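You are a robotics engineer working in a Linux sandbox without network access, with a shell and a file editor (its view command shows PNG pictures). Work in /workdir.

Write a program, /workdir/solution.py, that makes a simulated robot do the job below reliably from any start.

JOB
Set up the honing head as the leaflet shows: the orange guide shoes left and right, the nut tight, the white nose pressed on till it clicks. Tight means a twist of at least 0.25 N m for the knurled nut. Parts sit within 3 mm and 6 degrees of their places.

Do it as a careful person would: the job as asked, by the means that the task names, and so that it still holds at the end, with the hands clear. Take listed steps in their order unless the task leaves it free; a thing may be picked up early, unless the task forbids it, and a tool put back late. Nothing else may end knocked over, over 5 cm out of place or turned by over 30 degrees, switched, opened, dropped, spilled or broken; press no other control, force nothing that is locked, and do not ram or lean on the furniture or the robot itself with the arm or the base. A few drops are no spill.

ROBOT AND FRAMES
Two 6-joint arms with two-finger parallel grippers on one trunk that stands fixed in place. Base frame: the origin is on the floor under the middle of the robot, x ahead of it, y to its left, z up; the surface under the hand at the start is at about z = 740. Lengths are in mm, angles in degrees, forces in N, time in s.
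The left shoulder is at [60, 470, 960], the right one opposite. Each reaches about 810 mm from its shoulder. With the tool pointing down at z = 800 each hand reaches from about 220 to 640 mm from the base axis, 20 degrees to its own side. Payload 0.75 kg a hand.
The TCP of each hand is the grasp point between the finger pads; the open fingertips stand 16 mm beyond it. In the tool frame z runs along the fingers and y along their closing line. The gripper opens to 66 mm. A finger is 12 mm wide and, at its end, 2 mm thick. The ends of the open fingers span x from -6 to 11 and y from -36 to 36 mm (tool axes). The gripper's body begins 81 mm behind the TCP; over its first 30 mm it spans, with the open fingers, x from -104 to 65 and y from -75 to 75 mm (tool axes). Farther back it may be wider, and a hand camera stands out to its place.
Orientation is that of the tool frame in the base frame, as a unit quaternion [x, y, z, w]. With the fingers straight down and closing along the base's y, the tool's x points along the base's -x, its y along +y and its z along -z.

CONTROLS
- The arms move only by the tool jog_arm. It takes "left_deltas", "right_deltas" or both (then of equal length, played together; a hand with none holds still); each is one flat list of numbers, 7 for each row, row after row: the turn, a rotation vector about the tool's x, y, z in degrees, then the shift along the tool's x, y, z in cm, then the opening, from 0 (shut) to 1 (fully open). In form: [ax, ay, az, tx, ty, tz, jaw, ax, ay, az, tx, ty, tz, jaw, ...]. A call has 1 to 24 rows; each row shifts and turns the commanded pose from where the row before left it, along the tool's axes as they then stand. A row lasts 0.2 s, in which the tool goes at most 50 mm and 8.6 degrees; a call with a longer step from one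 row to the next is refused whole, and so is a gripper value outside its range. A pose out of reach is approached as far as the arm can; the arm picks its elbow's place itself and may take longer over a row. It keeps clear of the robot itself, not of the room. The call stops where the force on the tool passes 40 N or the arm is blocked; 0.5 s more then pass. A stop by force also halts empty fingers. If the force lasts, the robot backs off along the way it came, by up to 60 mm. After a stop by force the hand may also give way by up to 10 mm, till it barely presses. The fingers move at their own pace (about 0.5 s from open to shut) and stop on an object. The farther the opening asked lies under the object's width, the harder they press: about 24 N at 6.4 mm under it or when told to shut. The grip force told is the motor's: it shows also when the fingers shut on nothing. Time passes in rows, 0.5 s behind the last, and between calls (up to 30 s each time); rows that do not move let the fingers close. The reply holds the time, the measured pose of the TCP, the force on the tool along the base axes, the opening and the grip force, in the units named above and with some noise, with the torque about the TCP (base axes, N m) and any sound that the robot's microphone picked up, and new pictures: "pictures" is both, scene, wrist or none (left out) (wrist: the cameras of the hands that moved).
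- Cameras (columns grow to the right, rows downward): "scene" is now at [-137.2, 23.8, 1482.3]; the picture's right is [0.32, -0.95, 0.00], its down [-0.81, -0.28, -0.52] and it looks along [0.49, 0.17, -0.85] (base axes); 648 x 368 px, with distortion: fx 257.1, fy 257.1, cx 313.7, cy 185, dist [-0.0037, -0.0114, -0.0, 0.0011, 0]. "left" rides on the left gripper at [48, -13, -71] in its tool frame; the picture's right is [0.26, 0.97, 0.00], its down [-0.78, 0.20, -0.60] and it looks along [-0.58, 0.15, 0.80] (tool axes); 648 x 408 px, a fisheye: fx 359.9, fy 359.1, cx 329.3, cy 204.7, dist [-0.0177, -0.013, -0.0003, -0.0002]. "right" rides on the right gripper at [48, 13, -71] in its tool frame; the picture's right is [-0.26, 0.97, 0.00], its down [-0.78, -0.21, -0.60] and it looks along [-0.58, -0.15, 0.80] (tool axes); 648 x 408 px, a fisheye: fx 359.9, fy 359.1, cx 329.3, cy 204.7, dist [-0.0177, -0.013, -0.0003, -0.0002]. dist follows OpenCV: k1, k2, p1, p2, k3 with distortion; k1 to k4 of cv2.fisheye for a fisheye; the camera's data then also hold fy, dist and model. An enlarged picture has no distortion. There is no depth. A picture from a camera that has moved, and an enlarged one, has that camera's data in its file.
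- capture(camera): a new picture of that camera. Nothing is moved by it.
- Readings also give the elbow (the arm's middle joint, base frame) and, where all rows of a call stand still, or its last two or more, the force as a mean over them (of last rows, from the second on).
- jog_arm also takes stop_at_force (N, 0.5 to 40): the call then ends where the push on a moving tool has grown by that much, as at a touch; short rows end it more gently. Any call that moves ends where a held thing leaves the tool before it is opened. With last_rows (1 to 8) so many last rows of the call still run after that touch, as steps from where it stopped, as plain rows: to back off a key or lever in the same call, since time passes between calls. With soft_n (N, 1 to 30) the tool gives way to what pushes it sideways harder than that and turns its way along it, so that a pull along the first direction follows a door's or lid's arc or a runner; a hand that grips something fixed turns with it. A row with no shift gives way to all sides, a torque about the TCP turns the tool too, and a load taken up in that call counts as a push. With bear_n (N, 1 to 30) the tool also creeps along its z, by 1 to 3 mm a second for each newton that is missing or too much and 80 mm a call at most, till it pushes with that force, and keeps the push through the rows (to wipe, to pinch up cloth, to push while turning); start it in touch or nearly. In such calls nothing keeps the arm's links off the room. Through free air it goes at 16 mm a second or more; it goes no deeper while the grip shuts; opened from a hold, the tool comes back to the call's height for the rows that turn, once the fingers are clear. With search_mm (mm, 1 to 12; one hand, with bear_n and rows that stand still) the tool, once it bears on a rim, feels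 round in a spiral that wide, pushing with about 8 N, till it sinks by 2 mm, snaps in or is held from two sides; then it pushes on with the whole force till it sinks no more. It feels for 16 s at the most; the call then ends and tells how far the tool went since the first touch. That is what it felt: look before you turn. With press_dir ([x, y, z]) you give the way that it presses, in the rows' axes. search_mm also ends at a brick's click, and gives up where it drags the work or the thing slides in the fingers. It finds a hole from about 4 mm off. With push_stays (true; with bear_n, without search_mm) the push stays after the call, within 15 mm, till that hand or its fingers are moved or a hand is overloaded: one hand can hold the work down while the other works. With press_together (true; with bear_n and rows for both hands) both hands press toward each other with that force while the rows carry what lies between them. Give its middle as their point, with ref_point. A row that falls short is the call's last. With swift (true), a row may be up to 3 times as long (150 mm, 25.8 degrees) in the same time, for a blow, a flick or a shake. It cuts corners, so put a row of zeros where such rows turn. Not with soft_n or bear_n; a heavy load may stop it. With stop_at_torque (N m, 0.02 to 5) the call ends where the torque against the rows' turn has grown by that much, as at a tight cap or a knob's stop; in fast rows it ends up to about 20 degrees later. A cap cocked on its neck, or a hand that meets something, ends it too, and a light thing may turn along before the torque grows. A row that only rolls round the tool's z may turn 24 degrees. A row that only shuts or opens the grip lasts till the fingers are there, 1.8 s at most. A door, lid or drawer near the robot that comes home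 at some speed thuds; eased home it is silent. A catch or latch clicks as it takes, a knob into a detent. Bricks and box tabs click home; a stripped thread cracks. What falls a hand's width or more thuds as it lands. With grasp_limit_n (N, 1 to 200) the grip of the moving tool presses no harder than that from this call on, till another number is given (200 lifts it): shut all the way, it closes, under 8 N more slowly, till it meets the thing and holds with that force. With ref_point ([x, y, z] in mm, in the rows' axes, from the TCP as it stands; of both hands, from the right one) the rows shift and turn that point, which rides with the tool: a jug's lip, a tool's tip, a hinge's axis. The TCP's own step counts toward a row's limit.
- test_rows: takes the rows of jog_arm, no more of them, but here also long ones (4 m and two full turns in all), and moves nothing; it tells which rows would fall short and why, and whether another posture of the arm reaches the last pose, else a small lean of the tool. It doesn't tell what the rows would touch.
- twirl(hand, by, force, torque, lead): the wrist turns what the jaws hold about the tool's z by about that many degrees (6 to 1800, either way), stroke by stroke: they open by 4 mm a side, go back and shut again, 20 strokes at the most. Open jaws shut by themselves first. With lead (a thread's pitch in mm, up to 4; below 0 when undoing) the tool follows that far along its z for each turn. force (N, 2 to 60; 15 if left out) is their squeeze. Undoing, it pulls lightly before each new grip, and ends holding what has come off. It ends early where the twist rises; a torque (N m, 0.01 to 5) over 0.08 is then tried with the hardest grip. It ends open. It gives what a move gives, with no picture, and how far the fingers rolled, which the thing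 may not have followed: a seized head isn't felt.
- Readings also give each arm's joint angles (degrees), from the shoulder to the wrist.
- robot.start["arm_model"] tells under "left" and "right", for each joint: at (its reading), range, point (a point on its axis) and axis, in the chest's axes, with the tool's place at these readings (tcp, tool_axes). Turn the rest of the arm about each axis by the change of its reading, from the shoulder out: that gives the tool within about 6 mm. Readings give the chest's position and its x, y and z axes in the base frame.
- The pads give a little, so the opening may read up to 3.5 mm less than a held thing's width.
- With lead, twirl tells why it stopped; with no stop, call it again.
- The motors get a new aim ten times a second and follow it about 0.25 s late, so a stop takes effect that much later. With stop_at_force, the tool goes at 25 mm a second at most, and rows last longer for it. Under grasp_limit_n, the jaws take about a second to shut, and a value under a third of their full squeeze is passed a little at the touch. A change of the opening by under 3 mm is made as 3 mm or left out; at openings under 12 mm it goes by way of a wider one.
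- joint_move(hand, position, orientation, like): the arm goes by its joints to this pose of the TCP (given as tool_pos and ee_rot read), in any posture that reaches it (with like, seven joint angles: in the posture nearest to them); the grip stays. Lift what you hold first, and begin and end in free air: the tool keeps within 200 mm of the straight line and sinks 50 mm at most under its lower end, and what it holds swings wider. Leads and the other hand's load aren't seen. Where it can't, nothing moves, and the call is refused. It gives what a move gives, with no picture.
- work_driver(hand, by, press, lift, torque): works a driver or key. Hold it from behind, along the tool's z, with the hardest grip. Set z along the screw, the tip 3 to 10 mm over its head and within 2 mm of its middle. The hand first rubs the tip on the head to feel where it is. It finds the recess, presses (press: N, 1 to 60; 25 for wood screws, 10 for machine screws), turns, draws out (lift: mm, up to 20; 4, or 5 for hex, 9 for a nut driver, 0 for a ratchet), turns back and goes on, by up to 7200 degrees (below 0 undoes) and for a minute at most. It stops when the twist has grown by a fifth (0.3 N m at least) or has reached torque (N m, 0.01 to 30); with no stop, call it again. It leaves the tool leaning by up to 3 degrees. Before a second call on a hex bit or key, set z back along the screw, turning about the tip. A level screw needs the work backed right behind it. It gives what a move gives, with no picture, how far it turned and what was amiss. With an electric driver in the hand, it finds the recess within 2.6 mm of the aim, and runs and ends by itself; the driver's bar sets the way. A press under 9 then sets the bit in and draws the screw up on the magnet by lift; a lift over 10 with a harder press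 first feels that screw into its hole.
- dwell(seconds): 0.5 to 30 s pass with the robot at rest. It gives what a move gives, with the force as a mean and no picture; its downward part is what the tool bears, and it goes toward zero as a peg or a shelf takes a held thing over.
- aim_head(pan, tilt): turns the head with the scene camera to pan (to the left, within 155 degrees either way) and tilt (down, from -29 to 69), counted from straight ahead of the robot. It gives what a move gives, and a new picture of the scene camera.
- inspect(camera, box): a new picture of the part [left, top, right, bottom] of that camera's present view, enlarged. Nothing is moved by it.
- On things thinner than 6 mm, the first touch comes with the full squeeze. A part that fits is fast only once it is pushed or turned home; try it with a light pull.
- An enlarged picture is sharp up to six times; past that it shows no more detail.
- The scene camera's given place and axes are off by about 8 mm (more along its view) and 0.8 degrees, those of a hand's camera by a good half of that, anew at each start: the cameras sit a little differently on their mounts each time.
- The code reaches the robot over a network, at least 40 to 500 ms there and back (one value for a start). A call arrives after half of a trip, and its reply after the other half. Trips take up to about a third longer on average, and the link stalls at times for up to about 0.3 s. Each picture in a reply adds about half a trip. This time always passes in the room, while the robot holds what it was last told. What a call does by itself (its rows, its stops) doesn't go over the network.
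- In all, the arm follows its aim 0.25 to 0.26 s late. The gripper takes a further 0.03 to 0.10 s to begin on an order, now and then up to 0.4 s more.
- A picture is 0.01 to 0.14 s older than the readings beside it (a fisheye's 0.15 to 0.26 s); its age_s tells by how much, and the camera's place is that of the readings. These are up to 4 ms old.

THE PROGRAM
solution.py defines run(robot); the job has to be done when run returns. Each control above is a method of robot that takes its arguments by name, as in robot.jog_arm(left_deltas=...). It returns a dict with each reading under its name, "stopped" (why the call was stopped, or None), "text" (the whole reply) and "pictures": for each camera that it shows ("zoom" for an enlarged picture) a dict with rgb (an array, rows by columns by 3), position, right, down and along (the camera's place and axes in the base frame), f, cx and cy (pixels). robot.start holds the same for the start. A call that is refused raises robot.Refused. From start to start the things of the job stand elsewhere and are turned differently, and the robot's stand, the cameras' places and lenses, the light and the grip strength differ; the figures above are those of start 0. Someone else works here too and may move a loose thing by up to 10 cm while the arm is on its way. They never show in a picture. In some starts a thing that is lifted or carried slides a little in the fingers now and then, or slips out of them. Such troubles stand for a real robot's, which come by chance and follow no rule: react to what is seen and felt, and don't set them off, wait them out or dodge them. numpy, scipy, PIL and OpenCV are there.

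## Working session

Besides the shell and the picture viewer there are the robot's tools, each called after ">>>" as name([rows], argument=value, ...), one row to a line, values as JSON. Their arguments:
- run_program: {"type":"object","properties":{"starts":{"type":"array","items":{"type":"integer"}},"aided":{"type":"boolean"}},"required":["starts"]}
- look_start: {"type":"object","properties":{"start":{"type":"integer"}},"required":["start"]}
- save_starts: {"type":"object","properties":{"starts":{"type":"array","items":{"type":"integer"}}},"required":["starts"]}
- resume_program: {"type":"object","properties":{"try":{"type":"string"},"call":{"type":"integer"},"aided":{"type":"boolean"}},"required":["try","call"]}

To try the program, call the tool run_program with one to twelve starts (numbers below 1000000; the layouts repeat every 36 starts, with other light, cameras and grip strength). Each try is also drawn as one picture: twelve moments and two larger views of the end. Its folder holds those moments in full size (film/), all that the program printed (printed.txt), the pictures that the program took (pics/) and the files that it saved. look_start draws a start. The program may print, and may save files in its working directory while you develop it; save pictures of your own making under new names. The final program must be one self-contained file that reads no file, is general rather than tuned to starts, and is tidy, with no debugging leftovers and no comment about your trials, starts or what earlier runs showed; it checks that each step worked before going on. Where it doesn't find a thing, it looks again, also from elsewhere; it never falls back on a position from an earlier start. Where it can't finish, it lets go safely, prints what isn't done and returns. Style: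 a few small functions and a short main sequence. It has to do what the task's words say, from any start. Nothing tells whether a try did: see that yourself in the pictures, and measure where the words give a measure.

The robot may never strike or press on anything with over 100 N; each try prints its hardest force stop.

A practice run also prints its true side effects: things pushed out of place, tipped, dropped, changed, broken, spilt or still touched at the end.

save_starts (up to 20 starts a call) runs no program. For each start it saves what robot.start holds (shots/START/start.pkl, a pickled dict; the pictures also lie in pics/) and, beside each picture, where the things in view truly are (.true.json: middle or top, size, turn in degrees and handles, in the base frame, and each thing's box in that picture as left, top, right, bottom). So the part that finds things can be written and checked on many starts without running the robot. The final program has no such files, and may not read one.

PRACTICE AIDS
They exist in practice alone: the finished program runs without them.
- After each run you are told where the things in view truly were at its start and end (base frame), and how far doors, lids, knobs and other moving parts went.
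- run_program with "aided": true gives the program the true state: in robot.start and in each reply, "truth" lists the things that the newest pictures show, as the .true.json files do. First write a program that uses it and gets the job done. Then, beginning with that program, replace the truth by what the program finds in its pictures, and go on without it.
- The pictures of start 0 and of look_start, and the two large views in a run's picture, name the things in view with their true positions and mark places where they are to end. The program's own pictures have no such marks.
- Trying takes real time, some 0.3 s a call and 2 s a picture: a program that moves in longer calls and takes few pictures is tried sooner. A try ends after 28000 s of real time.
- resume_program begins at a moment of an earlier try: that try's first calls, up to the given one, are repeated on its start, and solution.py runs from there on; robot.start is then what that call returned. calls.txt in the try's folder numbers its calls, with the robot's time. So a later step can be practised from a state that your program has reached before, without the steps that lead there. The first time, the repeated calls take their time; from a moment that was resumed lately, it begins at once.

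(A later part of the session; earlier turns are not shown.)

```bash
cd /workdir && cat shapes.py arm.py
```

```text
TABLE = 740.0
BODY_TOP, NECK_TOP, FLANGE_TOP, SLOT_FOOT = 111.4, 133.7, 40.1, 50.5
STONE_RADIUS = 23.6


def stand_shape():
    """The bolted plate with the slotted body; the origin lies on the table, on the body's axis."""
    s = Shape(1.5)
    s.box(-44.1, 44.1, -60.1, 60.1, 0, 9.6)
    for x in (-34, 34):
        for y in (-49.1, 49.1):
            corners = polar(5.66, np.arange(0, 360, 60)) + [x, y]
            s.block(np.c_[corners, [9.6] * 6], np.c_[corners, [14.15] * 6])
    s.round(21.55, 9.6, 21.55, 34, rims=(0,))
    s.round(30.8, 34, 30.8, FLANGE_TOP)
    s.round(24.55, FLANGE_TOP, 24.55, BODY_TOP, rims=(0,))
    s.round(11.7, BODY_TOP, 11.7, NECK_TOP - 1, rims=(1,))
    s.arc(8.35, NECK_TOP - 0.8)
    half = np.array([(24.3, 3.45, 52), (24.3, 3.45, BODY_TOP), (18.6, 3.45, BODY_TOP),
                     (18.6, 5.42, BODY_TOP), (13.55, 5.42, BODY_TOP)])
    for angle in range(30, 360, 60):
        s.arc(24.55, BODY_TOP, angle + 8.1, angle + 51.9)
        s.line(*apply(spin(angle), np.r_[half, half[::-1] * [1, -1, 1]]))
    return s


def stone_shape():
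    """A stone or shoe, standing on its origin, with its T-head toward +x."""
    s = Shape()
    s.soft_box(-9.1, -1.74, -5.88, 5.88, 0, 59.4, 0.88)
    s.box(-2.25, 5.95, -2.85, 2.85, 0.3, 59.1)
    s.soft_box(5.45, 9.6, -4.86, 4.86, 0.05, 59.35, 0.8)
    return s


def rack_shape():
    s = Shape(1.5)
    s.box(-17.9, 17.9, -130, 130, 0, 20)
    for y in POCKETS:
        s.line(*[(a * 10.4, y + b * 6.9, 20) for a, b in ((1, 1), (1, -1), (-1, -1), (-1, 1), (1, 1))])
    return s


def ring_shape(outer, inner, height, edge, chamfer):
    s = Shape()
    s.ring((outer, edge), (outer, height - edge), (outer - edge, height), (inner + chamfer, height),
           (inner, height - chamfer), (inner, chamfer), (inner + chamfer, 0), (outer - edge, 0))
    return s


def holder_shape():
    s = Shape()
    s.box(-20.2, 20.2, -45.6, 45.6, 0, 30)
    for y in HOLES:
        s.line(*np.c_[polar(8.7, np.arange(0, 361, 10)) + [0, y], [30] * 37])
    return s


def spring_shape():
    s = Shape()
    a = np.arange(0, 361, 10)
    s.wires += [(np.c_[polar(6.6, a), np.full(len(a), z)], 0.9, 0) for z in (0.9, 45.1)]
    a = np.arange(0, 2701, 10)
    s.wires.append((np.c_[polar(6.6, -a), 45.1 - 44.2 * a / a[-1]], 0.9, 0))
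    return s


def cone_shape():
    s = Shape()
    s.round(3, 0, 8.05, 16, rims=(0,))
    s.round(8.05, 16, 8.05, 46.6)
    s.round(5, 46.6, 5, 61.7)
    return s


def nose_shape():
    s = Shape()
    s.round(13, 0, 13, 17.4)
    s.round(13, 17.4, 7, 25.8, rims=(1,))
    return s


def fingers_shape(width):
    """Both fingers; the origin lies midway between their tips."""
    s = Shape()
    for side in (-1, 1):
        tip, root = ([(x, side * (width / 2 + y), z) for x, y in ((x0, y0), (x1, y0), (x1, y1), (x0, y1))]
                     for x0, x1, y0, y1, z in ((-5, 5, 0, 1.65, 0), (-26.2, 17.1, 6, 27.6, -60)))
        s.block(tip, root, edges=False)
        s.line(root[0], *tip[:3], root[2])
    return s


def palm_shape():
    """The gripper's body and its camera, in the same frame as the fingers."""
    s = Shape(8)
    s.box(-109, 60, -75, 75, -127, -97)
    s.box(30, 62, -35, 35, -97, -77)
    s.box(-50, 50, -50, 50, -260, -127)
    return s


POCKETS, HOLES = np.arange(112.5, -113, -45), (-22.4, 22.4)
STAND, STONE, RACK, HOLDER = stand_shape(), stone_shape(), rack_shape(), holder_shape()
BLACK, RED, NUT = ring_shape(29.65, 25.13, 10, 0.5, 1.2), ring_shape(28.9, 12.35, 10, 0.5, 1.2), ring_shape(19.7, 12, 13, 0.5, 1.2)
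SPRING, CONE, NOSE, PALM = spring_shape(), cone_shape(), nose_shape(), palm_shape()


PLAY = np.radians([0.28, 0.85, 0.5, 0.1, 0.13, 0.32])
JITTER = np.radians([0.08, 0.13, 0.22, 0.25, 0.25, 0.25])
TOUCH = 5.5
SCATTER = np.r_[np.zeros((1, 3)), np.random.default_rng(0).normal(size=(1500, 3))]


class Trouble(Exception):
    """A step didn't work."""


class Arm:
    """One arm. Poses are true poses of the hand: the point midway between the fingertips."""

    JOINTS = [0, 1, 3, 4, 5, 6]

    def __init__(self, robot, side):
        self.robot, self.side = robot, side
        model, chest = robot.start["arm_model"][side], np.array(robot.start["chest position"])
        self.rest = np.array(model["at"])[self.JOINTS]
        self.limits = np.array(model["range"])[self.JOINTS]
        self.points = np.array(model["point"])[self.JOINTS] + chest
        self.axes = np.array(model["axis"])[self.JOINTS]
        self.tool = pose(ortho(np.array(model["tool_axes"]).T), model["tcp"] + chest)
        self.shoulder = self.points[1]
        self.note(robot.start)
        self.lens = robot.start["pictures"][side]
        self.wrist = inv(camera_pose(self.lens)) @ self.read
        self.mount = shift(5, 0, 16)
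        self.command, self.slack, self.jaw = self.read, np.zeros(6), 66.0
        self.bias = np.zeros(12)
        self.doubt = np.diag(np.r_[np.radians([1, 1, 1, 2, 2.5, 4]), 10, 10, 6, np.radians([1, 1, 1])] ** 2)
        self.last_sight, self.held = self.read, None

    def note(self, reply):
        self.reply = reply
        self.read = pose(Rotation.from_quat(reply[self.side + "_ee_rot"]).as_matrix(),
                         reply[self.side + "_tool_pos"])
        self.joints = np.array(reply[self.side + "_joint angles"])[self.JOINTS]
        self.width = reply[self.side + "_grip_width"]
        self.push = (reply.get(self.side + "_mean force") or reply[self.side + "_wrist_force"])[2]

    def forward(self, joints):
        """The hand's pose by the arm's model, and how it changes with each joint."""
        T, axes, points = np.eye(4), [], []
        for axis, point, angle in zip(self.axes, self.points, np.radians(joints - self.rest)):
            axes.append(T[:3, :3] @ axis)
            points.append(apply(T, point))
            T = T @ twist(np.r_[0, 0, 0, axis * angle], point)
        T = T @ self.tool @ self.mount
        return T, np.c_[np.cross(axes, T[:3, 3] - points), axes].T

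    def solve(self, goal, joints):
        """Joint angles for a hand pose, and by how many degrees they keep off limits and singularities."""
        scale = np.array([1, 1, 1, 200, 200, 200])
        for _ in range(30):
            T, J = self.forward(joints)
            miss, J = gap(T, goal) * scale, J * scale[:, None]
            if size(miss) < 0.1:
                room = np.minimum(joints - self.limits[:, 0], self.limits[:, 1] - joints).min()
                return joints, min(room, joints[2] - 21, joints[4] - 8)
            step = np.degrees(np.linalg.solve(J.T @ J + 4 * np.eye(6), J.T @ miss))
            joints = np.clip(joints + step * min(1, 20 / np.abs(step).max()), *self.limits.T)
        return joints, -size(miss) - 20

    def room(self, *goals):
        """By how many degrees the joints keep off limits and singularities at all these poses."""
        rooms = []
        for goal in goals:
            goal = shift(*-self.bias[6:9]) @ goal
            way = goal[:3, 3] - 216 * goal[:3, 2] - self.shoulder
            if size(way) > 612:
                return 612 - size(way) - 20
            waist = self.rest[0] + self.axes[0, 2] * (heading(way) - heading(self.points[4] - self.shoulder))
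            roll = (heading(goal[:, 1]) - 90 - heading(way) + 180) % 360 - 180
            rooms.append(self.solve(goal, np.array([waist, 35, 75, 0, 60, -roll]))[1])
        return min(rooms)

    def within_reach(self, goal):
        """The goal, drawn toward the shoulder as far as the arm needs."""
        inward = np.r_[polar(5, heading(self.shoulder - goal[:3, 3]))[0], 0]
        while size(goal[:3, 3] - 216 * goal[:3, 2] - self.bias[6:9] - self.shoulder) > 592 and size((goal[:3, 3] - self.shoulder)[:2]) > 300:
            goal = shift(*inward) @ goal
        return goal

    def slopes(self, joints):
        return np.c_[self.forward(joints)[1], np.eye(6)]

    @property
    def hand(self):
        return moved(self.read @ self.mount, self.slopes(self.joints) @ self.bias)

    def reading_for(self, goal):
        """What the motors read when the hand truly is at goal."""
        joints = self.solve(goal, self.joints)[0]
        return moved(goal, -self.slopes(joints) @ self.bias) @ inv(self.mount)

    def jog(self, path, hold=2, **options):
        """Send the commanded tool through the given poses, a row each, and keep track of the joints' play."""
        joints, hand, poses = self.joints, self.read @ self.mount, [self.command] + path
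        steps = np.array([gap(A, B) for A, B in zip(poses, path)] + [np.zeros(6)] * hold)
        rows = [[*np.degrees(step[3:] @ T[:3, :3]), *step[:3] @ T[:3, :3] / 10, self.jaw / 66]
                for step, T in zip(steps, poses + poses[-1:] * hold)]
        for first in range(0, len(rows), 24):
            deltas = np.round(rows[first:first + 24], 5).ravel().tolist()
            self.note(self.robot.jog_arm(**{self.side + "_deltas": deltas}, **options))
            if self.reply["stopped"]:
                self.command, self.slack = self.read, np.zeros(6)
                return self.reply
        J = self.forward(self.joints)[1]
        turns = [np.linalg.solve(J, gap(A @ self.mount, B @ self.mount)) for A, B in zip(poses, path)]
        if np.abs(steps[:, 3:]).max() < 1e-6 and np.abs(steps).sum() < 40:
            turned = np.radians(self.joints - joints)
            turned += np.linalg.pinv(J[:3]) @ (gap(hand, self.read @ self.mount)[:3] - J[:3] @ turned)
            lag = self.slack + sum(turns) - turned
            sure = (turned * np.sign(lag) > JITTER) | (np.abs(lag) > PLAY)
            self.slack = lag - 0.7 * sure * (lag - np.sign(lag) * PLAY)
            self.command = poses[-1]
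        else:
            for turn in turns:
                self.slack = np.clip(self.slack + turn, -PLAY, PLAY)
            self.command = self.ideal()
        return self.reply

    def ideal(self):
        return moved(self.read @ self.mount, self.forward(self.joints)[1] @ self.slack) @ inv(self.mount)

    def line(self, target, stride):
        way = gap(self.command, target)
        n = int(max(size(way[:3]) / stride, np.degrees(size(way[3:])) / 7)) + 1
        path = [moved(self.command, way * (i + 1) / n) for i in range(n)]
        joints = self.joints
        for T in path:
            joints, room = self.solve(T @ self.mount, joints)
            if room < -6:
                raise Trouble(f"the {self.side} hand can't reach {T[:3, 3].round()}")
        return path

    def move(self, goal, stride=35, hold=2):
        """Go straight to a pose through free air, to within a few millimetres."""
        self.command, goal = self.ideal(), self.reading_for(goal) @ self.mount
        J = self.forward(self.solve(goal, self.joints)[0])[1]
        turns = np.linalg.solve(J, gap(self.read @ self.mount, goal))
        slack = np.clip(self.slack + 8 * turns, -PLAY, PLAY)
        return self.jog(self.line(moved(goal, J @ slack) @ inv(self.mount), stride), hold)

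    def creep(self, way, point=(0, 0, 0)):
        """Shift a point that rides with the hand by a short way, allowing for the joints' play."""
        J = self.forward(self.joints)[1]
        effect = J[:3] + np.cross(J[3:].T, self.hand[:3, :3] @ point).T
        drive, step = np.linalg.inv(J)[:, :3], np.array(way, float)
        for radius in (10, 4, 1.5, 0.5, 0.15):
            steps = step + radius * SCATTER
            lag, cost = self.slack + steps @ drive.T, 0.001 * (steps ** 2).sum(1)
            cost += 0.15 * (np.degrees(steps @ drive[2]) ** 2)
            for doubt, weight in ((-0.4, 0.3), (-0.1, 1), (0.2, 0.1)):
                far = PLAY * (1 + doubt)
                turns = lag - np.clip(lag, -np.where(self.slack > 0, far, PLAY), np.where(self.slack > 0, PLAY, far))
                cost += weight * ((turns @ effect.T - way) ** 2 @ [1, 1, 0.3])
            step = steps[np.argmin(cost)]
        self.jog([shift(*step * part) @ self.command for part in (0.5, 1)])

    def miss(self, goal, point):
        return apply(goal, point) - apply(self.hand, point)

    def settle(self, goal, across=1.0, height=1.5, point=(0, 0, 0)):
        """Bring a point that rides with the hand to where goal has it, through free air."""
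        for _ in range(8):
            miss = self.miss(goal, point)
            if size(miss[:2]) < across and abs(miss[2]) < height:
                return True
            if self.push > TOUCH:
                break
            self.creep(miss, point)
        return False

    def lower(self, goal, stride, point=(0, 0, 0), force=TOUCH):
        """Sink to the goal's height, keeping over it; False if something holds the hand up before."""
        for _ in range(int(12 - 1.5 * self.miss(goal, point)[2] / stride)):
            miss = self.miss(goal, point)
            if miss[2] > -0.8:
                return True
            if self.push > force or self.reply["stopped"]:
                break
            self.creep([*np.clip(miss[:2], -2, 2), np.clip(miss[2], -stride, -1.5)], point)
        return False

    def rise(self, goal, stride):
        """Rise to the goal's height, keeping under it."""
        for _ in range(12):
            miss = self.miss(goal, (0, 0, 0))
            if miss[2] > 1.5:
                self.creep([*np.clip(miss[:2], -2, 2), min(miss[2], stride)])

    def grip(self, width, force=200):
        self.jaw = width
        self.jog([], 1, grasp_limit_n=force)

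    def picture(self, centre, span):
        """An enlarged picture of what lies within span (mm) round a point."""
        v = apply(self.wrist @ self.mount @ inv(self.hand), centre)
        f, off = self.lens["f"], max(size(v[:2]), 1e-6)
        pixel = [self.lens["cx"], self.lens["cy"]] + f * np.arctan2(off, v[2]) * v[:2] / off
        half = np.clip(f * np.arctan(span / 2 / size(v)), 54, 204)
        pixel = np.clip(pixel, 0.5 * half, np.array([648, 408]) - 0.5 * half)
        box = np.clip(np.r_[pixel - half, pixel + half], 0, [648, 408] * 2)
        picture = Picture(self.robot.inspect(camera=self.side, box=[int(x) for x in box])["pictures"]["zoom"])
        self.read = picture.T @ self.wrist
        picture.T = self.hand @ inv(self.wrist @ self.mount)
        picture.cover = [(fingers_shape(self.width), self.hand)]
        return picture

    def calibrate(self):
        """Find where the fingertips are as the camera sees them."""
        self.grip(30)
        self.jog([], 2)
        picture = self.picture(apply(self.hand, [0, 0, -10]), 75)
        (fingers, hand), picture.cover = picture.cover[0], []
        guesses = [shift(*depth * picture.T[:3, 2]) @ hand for depth in (-8, 0, 8)]
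        seen, score = best(locate([picture], fingers, T, T[:3, 3], belief(6, 0.5), 16) for T in guesses)
        if score < 0.8:
            raise Trouble(f"the {self.side} camera doesn't make out its fingers")
        self.mount = self.mount @ inv(hand) @ seen

    def sight(self, picture, shape, place, others=()):
        """Learn from a fixed thing in a new picture where the hand truly is; corrects the picture too."""
        way = gap(self.last_sight, self.read)
        far = min(1, size(way[:3]) / 250 + size(way[3:]) / 2 + 0.04)
        doubt = self.doubt + np.diag(np.r_[np.zeros(6), [8 * far] * 3, [np.radians(0.8 * far)] * 3] ** 2)
        H, hand = self.slopes(self.joints), self.hand
        spread = H @ doubt @ H.T
        radius, angle = (2.5 * np.sqrt(np.diag(spread)[k:k + 3].max()) for k in (0, 3))
        turns = (0, -4, 4, -8, 8) if angle > 0.08 else (0,)
        seen, score = locate([picture], shape, place, hand[:3, 3], np.linalg.inv(spread),
                             np.clip(radius, 3, 35), others, turns)
        if score < 0.45:
            return False
        gain = doubt @ H.T @ np.linalg.inv(spread)
        self.bias = self.bias + gain @ gap(hand, place @ inv(seen) @ hand)
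        self.doubt = doubt - gain @ (spread - np.linalg.inv(belief(0.3, 0.2))) @ gain.T
        self.last_sight = self.read
        change = place @ inv(seen)
        picture.T = change @ picture.T
        picture.cover[0] = (picture.cover[0][0], change @ hand)
        return True
```

```bash
cd /workdir && cat cell.py dbg.py e12.py e13.py e14.py
```

```text
class Part:
    """A loose part. It is held at the height hold, enters at the height entry, and belongs at seat on the stand."""

    def __init__(self, name, shape, seat, entry, hold, width, skin=None, colour=None):
        self.name, self.shape, self.seat, self.entry = name, shape, seat, entry
        self.hold, self.width, self.skin, self.colour = hold, width, skin, colour
        self.round = shape is not STONE
        self.tip = [0, 0, 0] if self.round else [4.5, 0, 0]
        self.pose = self.fixture = None

    def grip(self, turn, tilt):
        """The hand's pose in the part's frame."""
        if self.round or turn % 180:
            return aim(turn, tilt, [0, 0, self.hold])
        return aim(turn, tilt, [-5.5, 0, self.hold - 1])

    def grips(self, tilts=(25, 30, 35)):
        return [self.grip(turn, tilt) for turn in range(0, 360, 15 if self.round else 90) for tilt in tilts]

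    def across(self, grip):
        return 18.8 if not self.round and abs(grip[0, 1]) > 0.7 else self.width

    def opening(self, grip, gap=8):
        return min(66, self.across(grip) + 2 * gap)

    def has_colour(self, picture, T):
        change = np.log(picture.colour(apply(T, self.skin)) / self.colour)
        return np.ptp(change) < 0.35 and abs(change.mean()) < 0.45


def apart(a, A, b, B):
    """About how far two shapes at their poses are from each other."""
    rough = size(apply(A, a.middle) - apply(B, b.middle)) - 0.8 * (a.span + b.span)
    if rough > 30:
        return rough
    return min(a.distance(apply(inv(A) @ B, b.cloud)), b.distance(apply(inv(B) @ A, a.cloud)))


def upright(T):
    return shift(*T[:3, 3]) @ spin(heading(T[:, 0]))


def search(picture, shape, yaws=(0,), accept=lambda T: True):
    """Where a shape stands on the table in front of the robot, or None."""
    found = []
    for yaw in yaws:
        guess = shift(460, 0, TABLE) @ spin(yaw)
        for T in candidates(picture, shape, guess, np.eye(3, 2) * [0.55, 1], 440, count=20 // len(yaws)):
            if accept(T):
                found.append(refine([picture], shape, T, T, T[:3, 3], belief([10, 10, 3], [0.3, 0.3, 6]), (), (2, 1, 1)))
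    T, score = best(found)
    return shift(*T[:2, 3], TABLE) @ spin(heading(T[:, 0])) if score > 0.7 else None


class Cell:
    """The robot, and what it knows about the things in front of it."""

    def __init__(self, robot):
        self.robot = robot
        self.left, self.right = self.arms = Arm(robot, "left"), Arm(robot, "right")
        self.stand = self.rack = self.holder = None
        self.parts = []

    def things(self, *but):
        fixed = [(STAND, self.stand), (RACK, self.rack), (HOLDER, self.holder)]
        loose = [(part.shape, part.pose) for part in self.parts if part not in but]
        return [(shape, T) for shape, T in fixed + loose if T is not None and shape not in but]

    def clearance(self, hand, opening, part):
        """How near the open gripper comes to anything but the part."""
        gripper = (fingers_shape(opening), PALM)
        near = [apart(a, hand, b, T) for a in gripper for b, T in self.things(part)]
        return min(near + [apply(hand, PALM.cloud)[:, 2].min() - TABLE - 10])

    def ease(self, arm, part, T, grip):
        """How easily the hand gets at a part that stands at T; below zero it can't."""
        hand = T @ grip
        room = arm.room(hand, hand @ shift(z=-90), shift(z=45) @ hand)
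        return room if room < 0 else min(room, 1.5 * self.clearance(hand, part.opening(grip), part) - 3, 20)

    def travel(self, arm, goal, height=205):
        """Go up, across at the given height over the table, and down."""
        for T in (arm.hand, goal):
            if T[2, 3] < TABLE + height - 10:
                arm.move(arm.within_reach(shift(z=TABLE + height - T[2, 3]) @ T), hold=0)
        arm.move(goal)

    def park(self, arm):
        side = np.sign(arm.shoulder[1])
        goal = aim(-10 * side, 0, [280, 440 * side, TABLE + 200])
        if size(arm.hand[:3, 3] - goal[:3, 3]) > 40:
            self.travel(arm, goal)

    def overview(self):
        """The table as the head sees it, with the arms out of the way."""
        for arm in self.arms:
            self.park(arm)
        view = self.robot.aim_head(pan=0, tilt=50)["pictures"]["scene"]
        half = view["f"] * np.array([0.46, 0.26])
        centre = np.array([view["cx"], view["cy"]])
        box = [int(x) for x in np.r_[centre - half, centre + half]]
        return Picture(self.robot.inspect(camera="scene", box=box)["pictures"]["zoom"])

    def find(self, picture, part):
        def accept(T):
            free = all(apart(part.shape, shift(z=3) @ T, *thing) > -3 for thing in self.things(part))
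            return part.has_colour(picture, T) and free
        part.pose = search(picture, part.shape, accept=accept)

    def look(self, arm, part, radius):
        """See where a part that isn't in the hand lies."""
        middle = apply(part.pose, part.shape.middle)
        picture = arm.picture(middle, part.shape.span + 2 * radius + 10)
        T, score = locate([picture], part.shape, part.pose, middle, belief(radius / 2, [1, 1, 0.5 if part.round else 5]),
                          radius, self.things(part), depths=(-radius / 2, 0, radius / 2))
        if score < 0.4:
            raise Trouble(f"the {part.name} isn't where it was")
        part.pose = T

    def look_held(self, arm, part):
        """See how the part sits in the fingers."""
        guess = arm.hand @ arm.held
        picture = arm.picture(apply(guess, part.shape.middle), part.shape.span + 25)
        hand = arm.hand
        T, score = locate([picture], part.shape, hand @ arm.held, hand[:3, 3], belief(3, 3), 6, self.things(part), depths=(-4, 0, 4))
        if score < 0.4:
            raise Trouble(f"the {part.name} isn't seen in the fingers")
        arm.held, part.pose = inv(hand) @ T, T

    def pick(self, arm, part, grip):
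        arm.jaw = part.opening(grip)
        self.travel(arm, part.pose @ grip @ shift(z=-90))
        if part.fixture:
            shape, T = (RACK, self.rack) if part.fixture == "rack" else (HOLDER, self.holder)
            arm.sight(arm.picture(apply(part.pose, [0, 0, 20]), 170), shape, T, self.things(shape))
        self.look(arm, part, 8 if part.fixture else 25)
        arm.move(part.pose @ grip @ shift(z=-36))
        self.look(arm, part, 6)
        arm.move(shift(z=10) @ part.pose @ grip)
        arm.settle(shift(z=9) @ part.pose @ grip, 1.2, 3)
        arm.lower(part.pose @ grip, 3.5)
        self.look(arm, part, 4)
        arm.settle(part.pose @ grip, 1.0, 1.5)
        arm.held = inv(arm.hand) @ part.pose
        arm.grip(0)
        print('gripped', part.name, arm.width, arm.reply[arm.side + '_grasp_force'], inv(arm.held)[:3, 3])
        if not -4.5 < arm.width - part.across(grip) < 1.5:
            raise Trouble(f"the fingers missed the {part.name}")
        if part.fixture:
            arm.rise(shift(z=30) @ arm.hand, 6)
        arm.move(shift(z=45) @ arm.hand, stride=8)
        part.fixture = None
        self.look_held(arm, part)
        print('held', inv(arm.held)[:3, 3], np.degrees(gap(grip, inv(arm.held))[3:]), arm.width)

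    def set_down(self, arm, part, place):
        """Stand the part that is in the hand on the table."""
        self.travel(arm, shift(z=25) @ place @ inv(arm.held))
        self.look_held(arm, part)
        goal = place @ inv(arm.held)
        arm.move(shift(z=10) @ goal)
        if arm.lower(shift(z=-15) @ goal, 2.5, arm.held[:3, 3]):
            raise Trouble(f"the table isn't felt under the {part.name}")
        print('down', (arm.hand @ arm.held)[:3, 3], lean(arm.hand @ arm.held))
        part.pose = shift(*(arm.hand @ arm.held)[:2, 3], TABLE) @ spin(heading((arm.hand @ arm.held)[:, 0]))
        arm.grip(part.opening(inv(arm.held), 10))
        arm.held = None
        arm.move(shift(z=40) @ arm.hand, 10)

    def watch(self, part):
        """Measure the part in the left hand against the stand, with both hands' cameras."""
        left, pictures = self.left, []
        for arm in (self.right, left):
            guess = left.hand @ left.held
            picture = arm.picture(apply(guess, [0, 0, 0]), 140)
            if arm is not left:
                picture.cover += [(fingers_shape(left.width), left.hand), (PALM, left.hand)]
            if arm.sight(picture, STAND, self.stand, [(part.shape, guess)] + self.things(part, STAND)):
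                pictures.append(picture)
        hand = left.hand
        for picture in pictures:
            T, score = locate([picture], part.shape, hand @ left.held, hand[:3, 3], belief(1.5, 2), 4, self.things(part))
            g = gap(self.stand @ part.seat, T); print('    single', g[:3], np.degrees(g[3:]))
        T, score = locate(pictures, part.shape, hand @ left.held, hand[:3, 3], belief(1.5, 2), 4, self.things(part))
        g = gap(self.stand @ part.seat, T); print('    joint ', g[:3], np.degrees(g[3:]))
        left.held, part.pose = inv(hand) @ T, T

    def over(self, part, z, held=None, azimuth=-40):
        """The left hand's pose that holds the part over its seat, at a height over the table."""
        grip = inv(self.left.held if held is None else held)
        T = self.stand @ shift(z=z - part.seat[2, 3]) @ part.seat
        if part.round:
            T = T @ spin(azimuth - heading((T @ grip)[:, 2]))
        return T @ grip

    def thread(self, part):
        """Bring the part's lower end down past the rim at its entry."""
        left, entry = self.left, part.entry
        self.watch(part)
        left.move(self.over(part, entry + 8))
        for attempt in range(10):
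            self.watch(part)
            tip = apply(left.held, part.tip)
            left.lower(self.over(part, entry + 2), 3, tip)
            left.settle(self.over(part, entry + 1.8), 0.35, 1.3, tip)
            if left.lower(self.over(part, entry - 5), 2.5, tip):
                return
            self.watch(part)
            left.move(self.over(part, entry + 6))
        raise Trouble(f"the {part.name} doesn't go in")

    def vantage(self, part):
        """Bring the right hand's camera to where it sees the seat and is out of the left hand's way."""
        right = self.right
        lefts = [self.over(part, z) for z in (part.entry + 40, part.entry, part.entry - 35)]

        def merit(view):
            azimuth, back = view
            T = self.stand @ aim(azimuth, 38, [0, 0, BODY_TOP]) @ shift(x=5, z=-back)
            near = min(apart(a, T, b, hand) for a in (PALM, fingers_shape(66))
                       for b in (PALM, fingers_shape(40)) for hand in lefts)
            return min(near - 25, 2 * right.room(T) - 10, 0) - 0.05 * back - 0.05 * abs(azimuth - 60), T
        right.jaw = 66
        m, goal = max(map(merit, product((45, 60, 75, 90, 105), (175, 200, 225))), key=lambda pair: pair[0])
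        print('vantage', m, heading(goal[:, 2]), goal[:3, 3])
        self.travel(right, goal @ shift(z=-30))
        right.move(goal)
        right.sight(right.picture(apply(self.stand, [0, 0, 70]), 170), STAND, self.stand, self.things(STAND))

    def seat_grips(self, part):
        """The grips with which the left hand can bring the part to its seat, the easiest first."""
        def room(grip):
            return min(10, self.left.room(*[self.over(part, part.entry + z, inv(grip)) for z in (35, 0, -25)]))
        if part.round:
            return part.grips((30,))
        return [max(part.grips((25, 30, 35, 40)), key=lambda grip: room(grip) + 0.1 * lean(grip))]

    def meeting(self, part, grips):
        """A free place where the right hand can stand the part, and the left take it."""
        spots = [(x, y) for x in range(280, 460, 20) for y in range(-160, 101, 20)]
        spots.sort(key=lambda spot: size(np.subtract(spot, (370, -20))))
        held = inv(self.right.held)
        for spot in spots:
            T = shift(*spot, TABLE)
            if min(apart(part.shape, T, *thing) for thing in self.things(part)) > 40:
                def ease(T):
                    return min(self.ease(self.right, part, T, held), max(self.ease(self.left, part, T, g) for g in grips))
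                T = max((T @ spin(yaw) for yaw in range(0, 360, 15)), key=ease)
                print('meeting', spot, heading(T[:, 0]), ease(T))
                if ease(T) > 8:
                    return T
        raise Trouble(f"there is no free place to hand the {part.name} over")

    def fetch(self, part):
        """Get the part into the left hand, by way of the right one where need be."""
        left, right = self.arms
        grips = self.seat_grips(part)
        print('seat grip', part.name, heading(grips[0][:, 2]), 180 - lean(grips[0]))
        if max(self.ease(left, part, part.pose, grip) for grip in grips) < 4:
            grip = max(part.grips(), key=lambda grip: self.ease(right, part, part.pose, grip) + 0.1 * lean(grip))
            print('right grip', heading(grip[:, 2]), 180 - lean(grip), self.ease(right, part, part.pose, grip))
            self.park(left)
            self.pick(right, part, grip)
            self.set_down(right, part, self.meeting(part, grips))
        self.park(right)
        self.pick(left, part, max(grips, key=lambda grip: self.ease(left, part, part.pose, grip)
                                  - 0.02 * abs(heading((part.pose @ grip)[:, 2]) + 40)))

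    def insert(self, part):
        left = self.left
        self.thread(part)
        opening = part.opening(inv(left.held), 5)
        depth = next(z for z in np.arange(part.seat[2, 3] + 1, part.entry)
                     if self.clearance(self.over(part, z), opening, part) > 2.5)
        print('depth', depth)
        left.lower(self.over(part, depth), 6, apply(left.held, part.tip), 10)
        left.grip(opening)
        left.held, part.pose = None, self.stand @ part.seat
        left.rise(shift(z=15) @ left.hand, 6)
        left.move(shift(z=50) @ left.hand, 15)


def make_parts():
    stones = [Part("guide shoe" if abs(angle) == 90 else "stone", STONE,
                   spin(angle + 180) @ shift(-STONE_RADIUS, 0, SLOT_FOOT), BODY_TOP, 49, 11.6)
              for angle in (90, -90, 30, -30, 150, -150)]
    return [Part("black ring", BLACK, shift(z=FLANGE_TOP), BODY_TOP, 4.5, 59.5, circle(27.5, 10), (0.45, 0.45, 0.46)),
            *stones,
            Part("spring", SPRING, shift(z=60), NECK_TOP, 38, 15),
            Part("feed cone", CONE, shift(z=90), NECK_TOP, 52, 10),
            Part("red ring", RED, shift(z=BODY_TOP), NECK_TOP, 4.5, 58, circle(21, 10), (1.15, 0.35, 0.28)),
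            Part("nut", NUT, shift(z=BODY_TOP + 10), NECK_TOP, 5, 39.5, circle(16, 13), (1.26, 1.02, 0.43)),
            Part("nose", NOSE, shift(z=150), 160, 8, 26, circle(5, 25), (1.6, 1.55, 1.48))]


def survey(cell):
    for arm in cell.arms:
        cell.park(arm)
        arm.calibrate()
    picture = cell.overview()
    cell.stand = search(picture, STAND, range(-20, 21, 10))
    cell.rack = search(picture, RACK, range(-10, 11, 5))
    cell.holder = search(picture, HOLDER, range(-20, 21, 10))
    cell.parts = make_parts()
    for part in cell.parts:
        if part.colour:
            cell.find(picture, part)
    pockets = [cell.rack @ shift(y=y, z=4) for y in POCKETS]
    face = [(-9.3, y, z) for y in (-2, 0, 2) for z in (30, 40, 50)]
    pockets.sort(key=lambda T: -np.divide(*picture.colour(apply(T, face))[:2]))
    for part, T in zip(cell.parts[1:7], pockets):
        part.pose, part.fixture = T, "rack"
    for part, y in zip(cell.parts[7:9], HOLES[::-1]):
        part.pose, part.fixture = cell.holder @ shift(y=y, z=4), "holder"


import time, pickle, os
import builtins
_out = open('log.txt', 'w', buffering=1)
say = builtins.print
def print(*a): builtins.print(*a, file=_out)
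np.set_printoptions(precision=2, suppress=True, linewidth=200)
_locate, _count = locate, [0]
def overlay(pic, items):
    im = (255 * (pic.rgb / 255) ** 0.7).astype(np.uint8)
    for (shape, T, others), c in zip(items, [(255, 0, 255), (0, 255, 255), (255, 255, 0)] * 5):
        P, _ = pic.visible(shape, T, others)
        for u in pic.project(apply(T, P))[0] if len(P) else []:
            cv2.circle(im, tuple(int(a) for a in np.round(u * 16)), 13, c, -1, cv2.LINE_AA, 4)
    return im
def locate(pictures, shape, guess, about, information, radius, others=(), turns=(0,), depths=(0,)):
    t = time.process_time()
    T, score = _locate(pictures, shape, guess, about, information, radius, others, turns, depths)
    _count[0] += 1
    name = next((k for k, v in globals().items() if v is shape), getattr(shape, 'name', '?'))
    print(f'  L{_count[0]} {name} s={score:.2f} r={radius:.0f} d={apply(T @ inv(guess), about) - about} w={np.degrees(gap(guess, T)[3:])} {time.process_time() - t:.1f}s')
    pickle.dump(dict(name=name, T=T, pics=[dict(T=p.T, k=p.k, h=int(p.rgb.sum()), cover=[(getattr(a, 'width', None), b) for a, b in p.cover]) for p in pictures],
                     others=[(next(k for k, v in globals().items() if v is a), b) for a, b in others]), open(f'L{_count[0]:03d}.pkl', 'wb'))
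    for k, pic in enumerate(pictures):
        cv2.imwrite(f'L{_count[0]:03d}{"abc"[k]}.jpg', overlay(pic, [(shape, T, others)])[..., ::-1], [1, 88])
    return T, score
_jog = Arm.jog
VERBOSE = [False]
LOG = []
def jog(self, path, hold=2, **options):
    c0, r0, s0 = self.command, self.read, self.slack
    r = _jog(self, path, hold, **options)
    c = (path or [c0])[-1]
    LOG.append(dict(side=self.side, t=r['t'], c0=c0, c=c, r0=r0, read=self.read, q=self.joints, s0=s0, n=len(path), F=r[self.side + '_wrist_force'], M=r[self.side + '_moment'], w=self.width))
    if r['stopped'] or VERBOSE[0]:
        print(f"    {self.side[0]} #{self.robot.n} at {self.hand[:3, 3].round(1)} cmd {gap(c0, c)[:3].round(1)} s {(self.slack / PLAY).round(1)} F {r[self.side + '_wrist_force']} {self.push} w {self.width}", r['stopped'] or '')
    return r
Arm.jog = jog
_settle = Arm.settle
def settle(self, goal, *a, **k):
    t = self.reply['t']; n = self.robot.n
    ok = _settle(self, goal, *a, **k)
    g = gap(self.hand, goal)
    print(f"  settle {self.side[0]} {ok} calls {self.robot.n - n} #{self.robot.n} miss {g[:3]} {np.degrees(g[3:]).round(1)} q {self.joints.round()}")
    return ok
Arm.settle = settle
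_lower = Arm.lower
def lower(self, goal, *a, **k):
    n = self.robot.n
    ok = _lower(self, goal, *a, **k)
    g = gap(self.hand, goal)
    print(f"  lower {self.side[0]} {ok} calls {self.robot.n - n} #{self.robot.n} miss {g[:3]} {np.degrees(g[3:]).round(1)} push {self.push}")
    return ok
Arm.lower = lower
class Counting:
    def __init__(s, robot): s._r = robot; s.n = 0; s.start = robot.start; s.Refused = robot.Refused; s.truth = {}
    def __getattr__(s, name):
        def f(**k):
            s.n += 1
            r = getattr(s._r, name)(**k); s.last = r
            return r
        return f
def truth(robot, name):
    t = robot.start['truth']
    return [x for x in (t if isinstance(t, list) else t['things']) if x['name'] == name]
def plain(o):
    return {k: v for k, v in o.__dict__.items() if v is None or isinstance(v, (np.ndarray, float, int, bool, str))}
def checkpoint(cell, tag):
    st = {k: v for k, v in cell.robot.start.items() if k != 'pictures'}
    st['pictures'] = {k: {a: b for a, b in v.items() if a != 'rgb'} for k, v in cell.robot.start['pictures'].items()}
    d = dict(n=cell.robot.n, start=st, cell=plain(cell), arms=[plain(a) for a in cell.arms], parts=[plain(p) for p in cell.parts])
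    pickle.dump(d, open(f'ck_{tag}.pkl', 'wb')); print('CHECKPOINT', tag, 'call', cell.robot.n, 't', cell.robot.last['t'] if 't' in cell.robot.last else '')
def restore(robot, blob):
    import base64, zlib
    d = pickle.loads(zlib.decompress(base64.b64decode(blob)))
    now = robot.start; robot.start = d['start']; robot.n = d['n']
    cell = Cell(robot); cell.__dict__.update(d['cell'])
    for a, s in zip(cell.arms, d['arms']): a.__dict__.update(s); a.reply = now
    cell.parts = make_parts()
    for q, p in zip(cell.parts, d['parts']):
        q.pose = p['pose']; q.fixture = p.get('fixture', 'rack' if q.shape is STONE else 'holder' if q.shape in (SPRING, CONE) else None)
    return cell
_init, _k = Picture.__init__, [0]
def init(self, data):
    _init(self, data); self.k = _k[0]; _k[0] += 1
Picture.__init__ = init
_fs = fingers_shape
def fingers_shape(width):
    s = _fs(width); s.width = width; return s


def run(robot):
    robot = Counting(robot)
    cell = Cell(robot); survey(cell); L, R = cell.arms
    cell.vantage()
    cell.travel(L, cell.stand @ aim(-40, 20, [0, 0, BODY_TOP]) @ shift(z=-110))
    L.sight(L.picture(apply(cell.stand, [0, 0, 70]), 170), STAND, cell.stand, cell.things()[1:])
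    part = cell.parts[0]
    VERBOSE[0] = True
    for attempt in range(3):
        grips = [part.grip(az, 30) for az in range(-120, 61, 15)]
        grip = max(grips, key=lambda g: min(L.room(part.pose @ g, part.pose @ g @ shift(z=-90)), cell.clearance(part.pose @ g, 66, part), 20) - 0.02 * abs(heading(g[:, 2]) + 40))
        print('az', heading(grip[:, 2]), L.room(part.pose @ grip), cell.clearance(part.pose @ grip, 66, part))
        try:
            cell.pick(L, part, grip); break
        except Trouble as t:
            print(t); cell.find(cell.overview(), part); print(part.pose[:3, 3]); cell.vantage()
    checkpoint(cell, 'ring')
    cell.thread(part, BODY_TOP)
    L.lower(cell.over(part, FLANGE_TOP + 2), 7, L.held[:3, 3], 10)
    L.grip(66)
    R.picture(apply(cell.stand, [0, 0, 60]), 130)
    L.move(shift(z=120) @ L.hand, 15)
    R.picture(apply(cell.stand, [0, 0, 60]), 130)
    checkpoint(cell, 'ringdone')


def run(robot):
    robot = Counting(robot)
    cell = restore(robot, STATE); L, R = cell.arms
    cell.parts[0].pose = cell.stand @ cell.parts[0].seat
    VERBOSE[0] = True
    for k in range(1, 8):
        part = cell.parts[k]
        cell.fetch(part)
        cell.travel(L, cell.over(part, max(146, part.entry + 22)))
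        cell.vantage(part)
        checkpoint(cell, f'hover{k}')
        if k == 7: cell.watch(part); break
        cell.insert(part)
        R.picture(apply(cell.stand, [0, 0, 90]), 130)
        checkpoint(cell, f'done{k}')


def run(robot):
    robot = Counting(robot)
    cell = restore(robot, STATE); L, R = cell.arms
    VERBOSE[0] = True
    for k in (7, 8, 9, 10):
        part = cell.parts[k]
        cell.fetch(part)
        cell.travel(L, cell.over(part, max(146, part.entry + 22) if k < 9 else 185), 205 if k < 9 else 215)
        cell.vantage(part)
        checkpoint(cell, f'hover{k}')
        if k == 10: cell.watch(part); break
        if k == 9: cell.watch(part); L.move(cell.over(part, part.entry + 20))
        cell.insert(part)
        R.picture(apply(cell.stand, [0, 0, 130]), 100)
        L.picture(apply(cell.stand, [0, 0, 130]), 100)
        checkpoint(cell, f'done{k}')
```

```bash
cd /workdir && ls runs/022* | head -30; ls runs; ls runs/022/*/ | head -100; cat dev.py; cat m19.py
```

```text
L001.pkl
L001a.jpg
L002.pkl
L002a.jpg
L003.pkl
L003a.jpg
L004.pkl
L004a.jpg
L005.pkl
L005a.jpg
L006.pkl
L006a.jpg
L007.pkl
L007a.jpg
L008.pkl
L008a.jpg
L009.pkl
L009a.jpg
L010.pkl
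L010a.jpg
L011.pkl
L011a.jpg
L011b.jpg
L012.pkl
L012a.jpg
L013.pkl
L013a.jpg
L014.pkl
L014a.jpg
L015.pkl
002_start1
003_start1
004_start3
005_start3
006_start3
007_start3
008_start3
009_start3
010_start3
011_start0
011_start1
011_start10
011_start2
011_start4
011_start5
011_start6
011_start7
011_start8
011_start9
012_start3
013_start3
014_start0
015_start0
016_start0
016_start11
016_start5
017_start11
017_start5
018_start5
019_start3
020_start3
021_start3
022_start3
import json,glob,pickle,sys
from PIL import Image
for f in ('kin.py','vis.py','shapes.py'): exec(open('/workdir/'+f).read())
np.set_printoptions(precision=2,suppress=True,linewidth=200)
def loadpic(p):
    d=json.load(open(p.replace('.png','.json')));d['rgb']=np.array(Image.open(p).convert('RGB'));return Picture(d)
def draw(pic,items,up=1,others=()):
    im=cv2.resize(pic.rgb,None,fx=up,fy=up,interpolation=cv2.INTER_CUBIC)
    for (shape,T),c in zip(items,[(255,0,255),(0,255,255),(255,255,0),(0,255,0)]*5):
        P,_=pic.visible(shape,T,[o for o in list(items)+list(others) if o[1] is not T])
        if len(P):
            for u in (pic.project(apply(T,P))[0]+0.5)*up-0.5: cv2.circle(im,tuple(np.round(u*16).astype(int)),12,c,-1,cv2.LINE_AA,4)
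    return im
def sheet(out,ims,cols=3,scale=1):
    ims=[cv2.resize(i,None,fx=scale,fy=scale,interpolation=cv2.INTER_AREA) for i in ims]
    h=max(i.shape[0] for i in ims);w=max(i.shape[1] for i in ims);M=np.zeros((h*((len(ims)+cols-1)//cols),w*cols,3),np.uint8)
    for k,i in enumerate(ims): M[k//cols*h:k//cols*h+i.shape[0],k%cols*w:k%cols*w+i.shape[1]]=i
    Image.fromarray(M).save(out)
def fitdims(build,dims,free,views,widths=(6,4,3,2,1.5,1,1),info=None,prior=1.0):
    """views: list of [picture,T]; joint fit of poses and dims"""
    dims=dict(dims);info=belief(30,10) if info is None else info
    for width in widths:
      for it in range(2):
        n=len(free)+6*len(views);H=np.zeros((n,n));g=np.zeros(n);H[:len(free),:len(free)]=np.eye(len(free))/prior**2;sc=[]
        for i,(pic,T) in enumerate(views):
            kw=getattr(pic,'kw',{})
            if i==0 or kw: S=build(**{**dims,**kw});Sd=[build(**{**dims,**kw,k:dims[k]+0.004}) for k in free]
            eye=apply(inv(T),pic.T[:3,3]);P,t=S.edges(eye);W=apply(T,P)
            keep=pic.inside(pic.project(W)[0])&~S.hides(eye,P,-0.12)
            for o,at in pic.cover: keep&=~o.hides(apply(inv(at),pic.T[:3,3]),apply(inv(at),W),0.3)
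            D=[(s.edges(eye)[0][keep]-P[keep])/0.004@T[:3,:3].T if len(s.edges(eye)[0])==len(P) else 0*P[keep] for s in Sd]
            W=W[keep];px,v=pic.project(W);N=pic.normals(W,t[keep]@T[:3,:3].T);miss,st=pic.steps(px,N,int(2.5*width)+4)
            like=st*np.exp(-.5*(miss/width)**2);sh=like/(like.sum(1,keepdims=True)+.15)
            sl=(np.c_[N,-(N*v[:,:2]).sum(1)/v[:,2]]*pic.f/v[:,2:])@pic.T[:3,:3].T
            J=np.c_[np.array([(d*sl).sum(1) for d in D]).reshape(len(free),len(W)).T,sl,np.cross(W-T[:3,3],sl)]
            ix=np.r_[np.arange(len(free)),len(free)+6*i+np.arange(6)]
            H[np.ix_(ix,ix)]+=(J.T*sh.sum(1))@J/width**2;g[ix]+=J.T@(sh*miss).sum(1)/width**2
            H[np.ix_(ix[-6:],ix[-6:])]+=info
            sc.append((st*np.exp(-.5*(miss/1.5)**2)).max(1).mean())
        x=np.linalg.solve(H,g)*1.3
        for k,d in zip(free,x): dims[k]+=d
        for i,v in enumerate(views): v[1]=twist(x[len(free)+6*i:][:6],v[1][:3,3])@v[1]
    print({k:round(float(v),2) for k,v in dims.items()},np.array(sc))
    return dims
def fitmulti(build,dims,free,groups,widths=(4,3,2,1.5,1,1,1),prior=1.0,its=2):
    """groups: list of [pictures,T,others]; one pose for each group"""
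    dims=dict(dims);info=belief(30,10);nf=len(free)
    for width in widths:
      for it in range(its):
        n=nf+6*len(groups);H=np.zeros((n,n));g=np.zeros(n);H[:nf,:nf]=np.eye(nf)/prior**2;sc=[]
        S=build(**dims);Sd=[build(**{**dims,k:dims[k]+0.002}) for k in free]
        for i,(pics,T,others) in enumerate(groups):
          ix=np.r_[np.arange(nf),nf+6*i+np.arange(6)];H[np.ix_(ix[-6:],ix[-6:])]+=info
          for pic in pics:
            eye=apply(inv(T),pic.T[:3,3]);P,t=S.edges(eye);W=apply(T,P)
            keep=pic.inside(pic.project(W)[0])&~S.hides(eye,P,-0.12)
            for o,at in [*pic.cover,*others]: keep&=~o.hides(apply(inv(at),pic.T[:3,3]),apply(inv(at),W),0.3)
            D=[(s.edges(eye)[0][keep]-P[keep])/0.002@T[:3,:3].T if len(s.edges(eye)[0])==len(P) else 0*P[keep] for s in Sd]
            W=W[keep];px,v=pic.project(W);N=pic.normals(W,t[keep]@T[:3,:3].T);miss,st=pic.steps(px,N,int(2.5*width)+4)
            like=st*np.exp(-.5*(miss/width)**2);sh=like/(like.sum(1,keepdims=True)+.15)
            sl=(np.c_[N,-(N*v[:,:2]).sum(1)/v[:,2]]*pic.f/v[:,2:])@pic.T[:3,:3].T
            J=np.c_[np.array([(d*sl).sum(1) for d in D]).reshape(nf,len(W)).T,sl,np.cross(W-T[:3,3],sl)]
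            H[np.ix_(ix,ix)]+=(J.T*sh.sum(1))@J/width**2;g[ix]+=J.T@(sh*miss).sum(1)/width**2
            sc.append((st*np.exp(-.5*(miss/1.5)**2)).max(1).mean())
        x=np.linalg.solve(H,g)*1.3
        for k,d in zip(free,x): dims[k]+=d
        for i,v in enumerate(groups): v[1]=twist(x[nf+6*i:][:6],v[1][:3,3])@v[1]
    print({k:round(float(v),2) for k,v in dims.items()},np.array(sc))
    return dims
def loadfit(run,n):
    """pictures, pose, others of a locate call"""
    d=pickle.load(open(f'{run}/L{n:03d}.pkl','rb')); files=sorted(glob.glob(run+'/pics/*_zoom.png'),key=lambda f:int(f.split('/')[-1].split('_')[0])); pics=[]
    for q in d['pics']:
        p=loadpic(files[q['k']+1]) if 'h' not in q else next(p for p in (loadpic(f) for f in files[q['k']:q['k']+3]) if int(p.rgb.sum())==q['h']); p.T=q['T']; p.cover=[(PALM if w is None else fingers_shape(w),T) for w,T in q['cover']]; pics.append(p)
    return [pics,d['T'],[(globals()[a],T) for a,T in d['others']]]
exec(open('dev.py').read())
R='runs/022_start3'
def groups(ns,S,r=3,keep=1):
    out=[]
    for n in ns:
        pics,T,o=loadfit(R,n); mid=apply(T,S.middle)
        T,s=locate(pics,S,T,mid,belief(4,4),r,o,depths=(-3,0,3)); out.append([pics,T,o])
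    return out
def report(G,S):
    for g in G:
        print(g[1][:3,3],round(lean(g[1]),1),[(refine([p],S,g[1],g[1],g[1][:3,3],belief(5,2),g[2],(2,1,1))[0][:3,3]-g[1][:3,3]) for p in g[0] if len(g[0])>1])
ims=[]
def cone(tip,zc,r,zs,c,rs,top,c2):
    s=Shape(); s.round(tip,0,r,zc,rims=(0,)); s.round(r,zc,r,zs-c,rims=(1,)); s.round(r,zs-c,r-c,zs,rims=(1,)); s.round(rs,zs,rs,top-c2,rims=(1,)); s.round(rs,top-c2,rs-c2,top,rims=(1,)); return s
d=dict(tip=4,zc=14,r=7.9,zs=46,c=0.8,rs=4.9,top=61.5,c2=0.9)
G=groups((18,19,20,21,27,32),cone(**d)); d=fitmulti(cone,d,[k for k in d if k!='top'],G,widths=(3,2,1.5,1,1)); S=cone(**d); report(G,S)
ims+=[draw(p,[(S,g[1])],1,g[2]) for g in (G[2],G[3],G[5]) for p in g[0]]
d=dict(outer=28.9,inner=12.35,height=10,edge=.5,chamfer=1.2)
G=groups((33,34,35,36,42,47),RED); d=fitmulti(ring_shape,d,list(d),G,widths=(3,2,1.5,1,1)); S=ring_shape(**d); report(G,S)
ims+=[draw(p,[(S,g[1])],1,g[2]) for g in (G[5],) for p in g[0]]
d=dict(outer=19.7,inner=12,height=13,edge=.5,chamfer=1.2)
G=groups((73,74,75,76,82),NUT); d=fitmulti(ring_shape,d,list(d),G,widths=(3,2,1.5,1,1)); S=ring_shape(**d); report(G,S)
ims+=[draw(p,[(S,g[1])],1,g[2]) for g in (G[4],) for p in g[0]]
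sheet('v/a.png',ims,4,0.72)ls: cannot access 'runs/022/*/': No such file or directory
```

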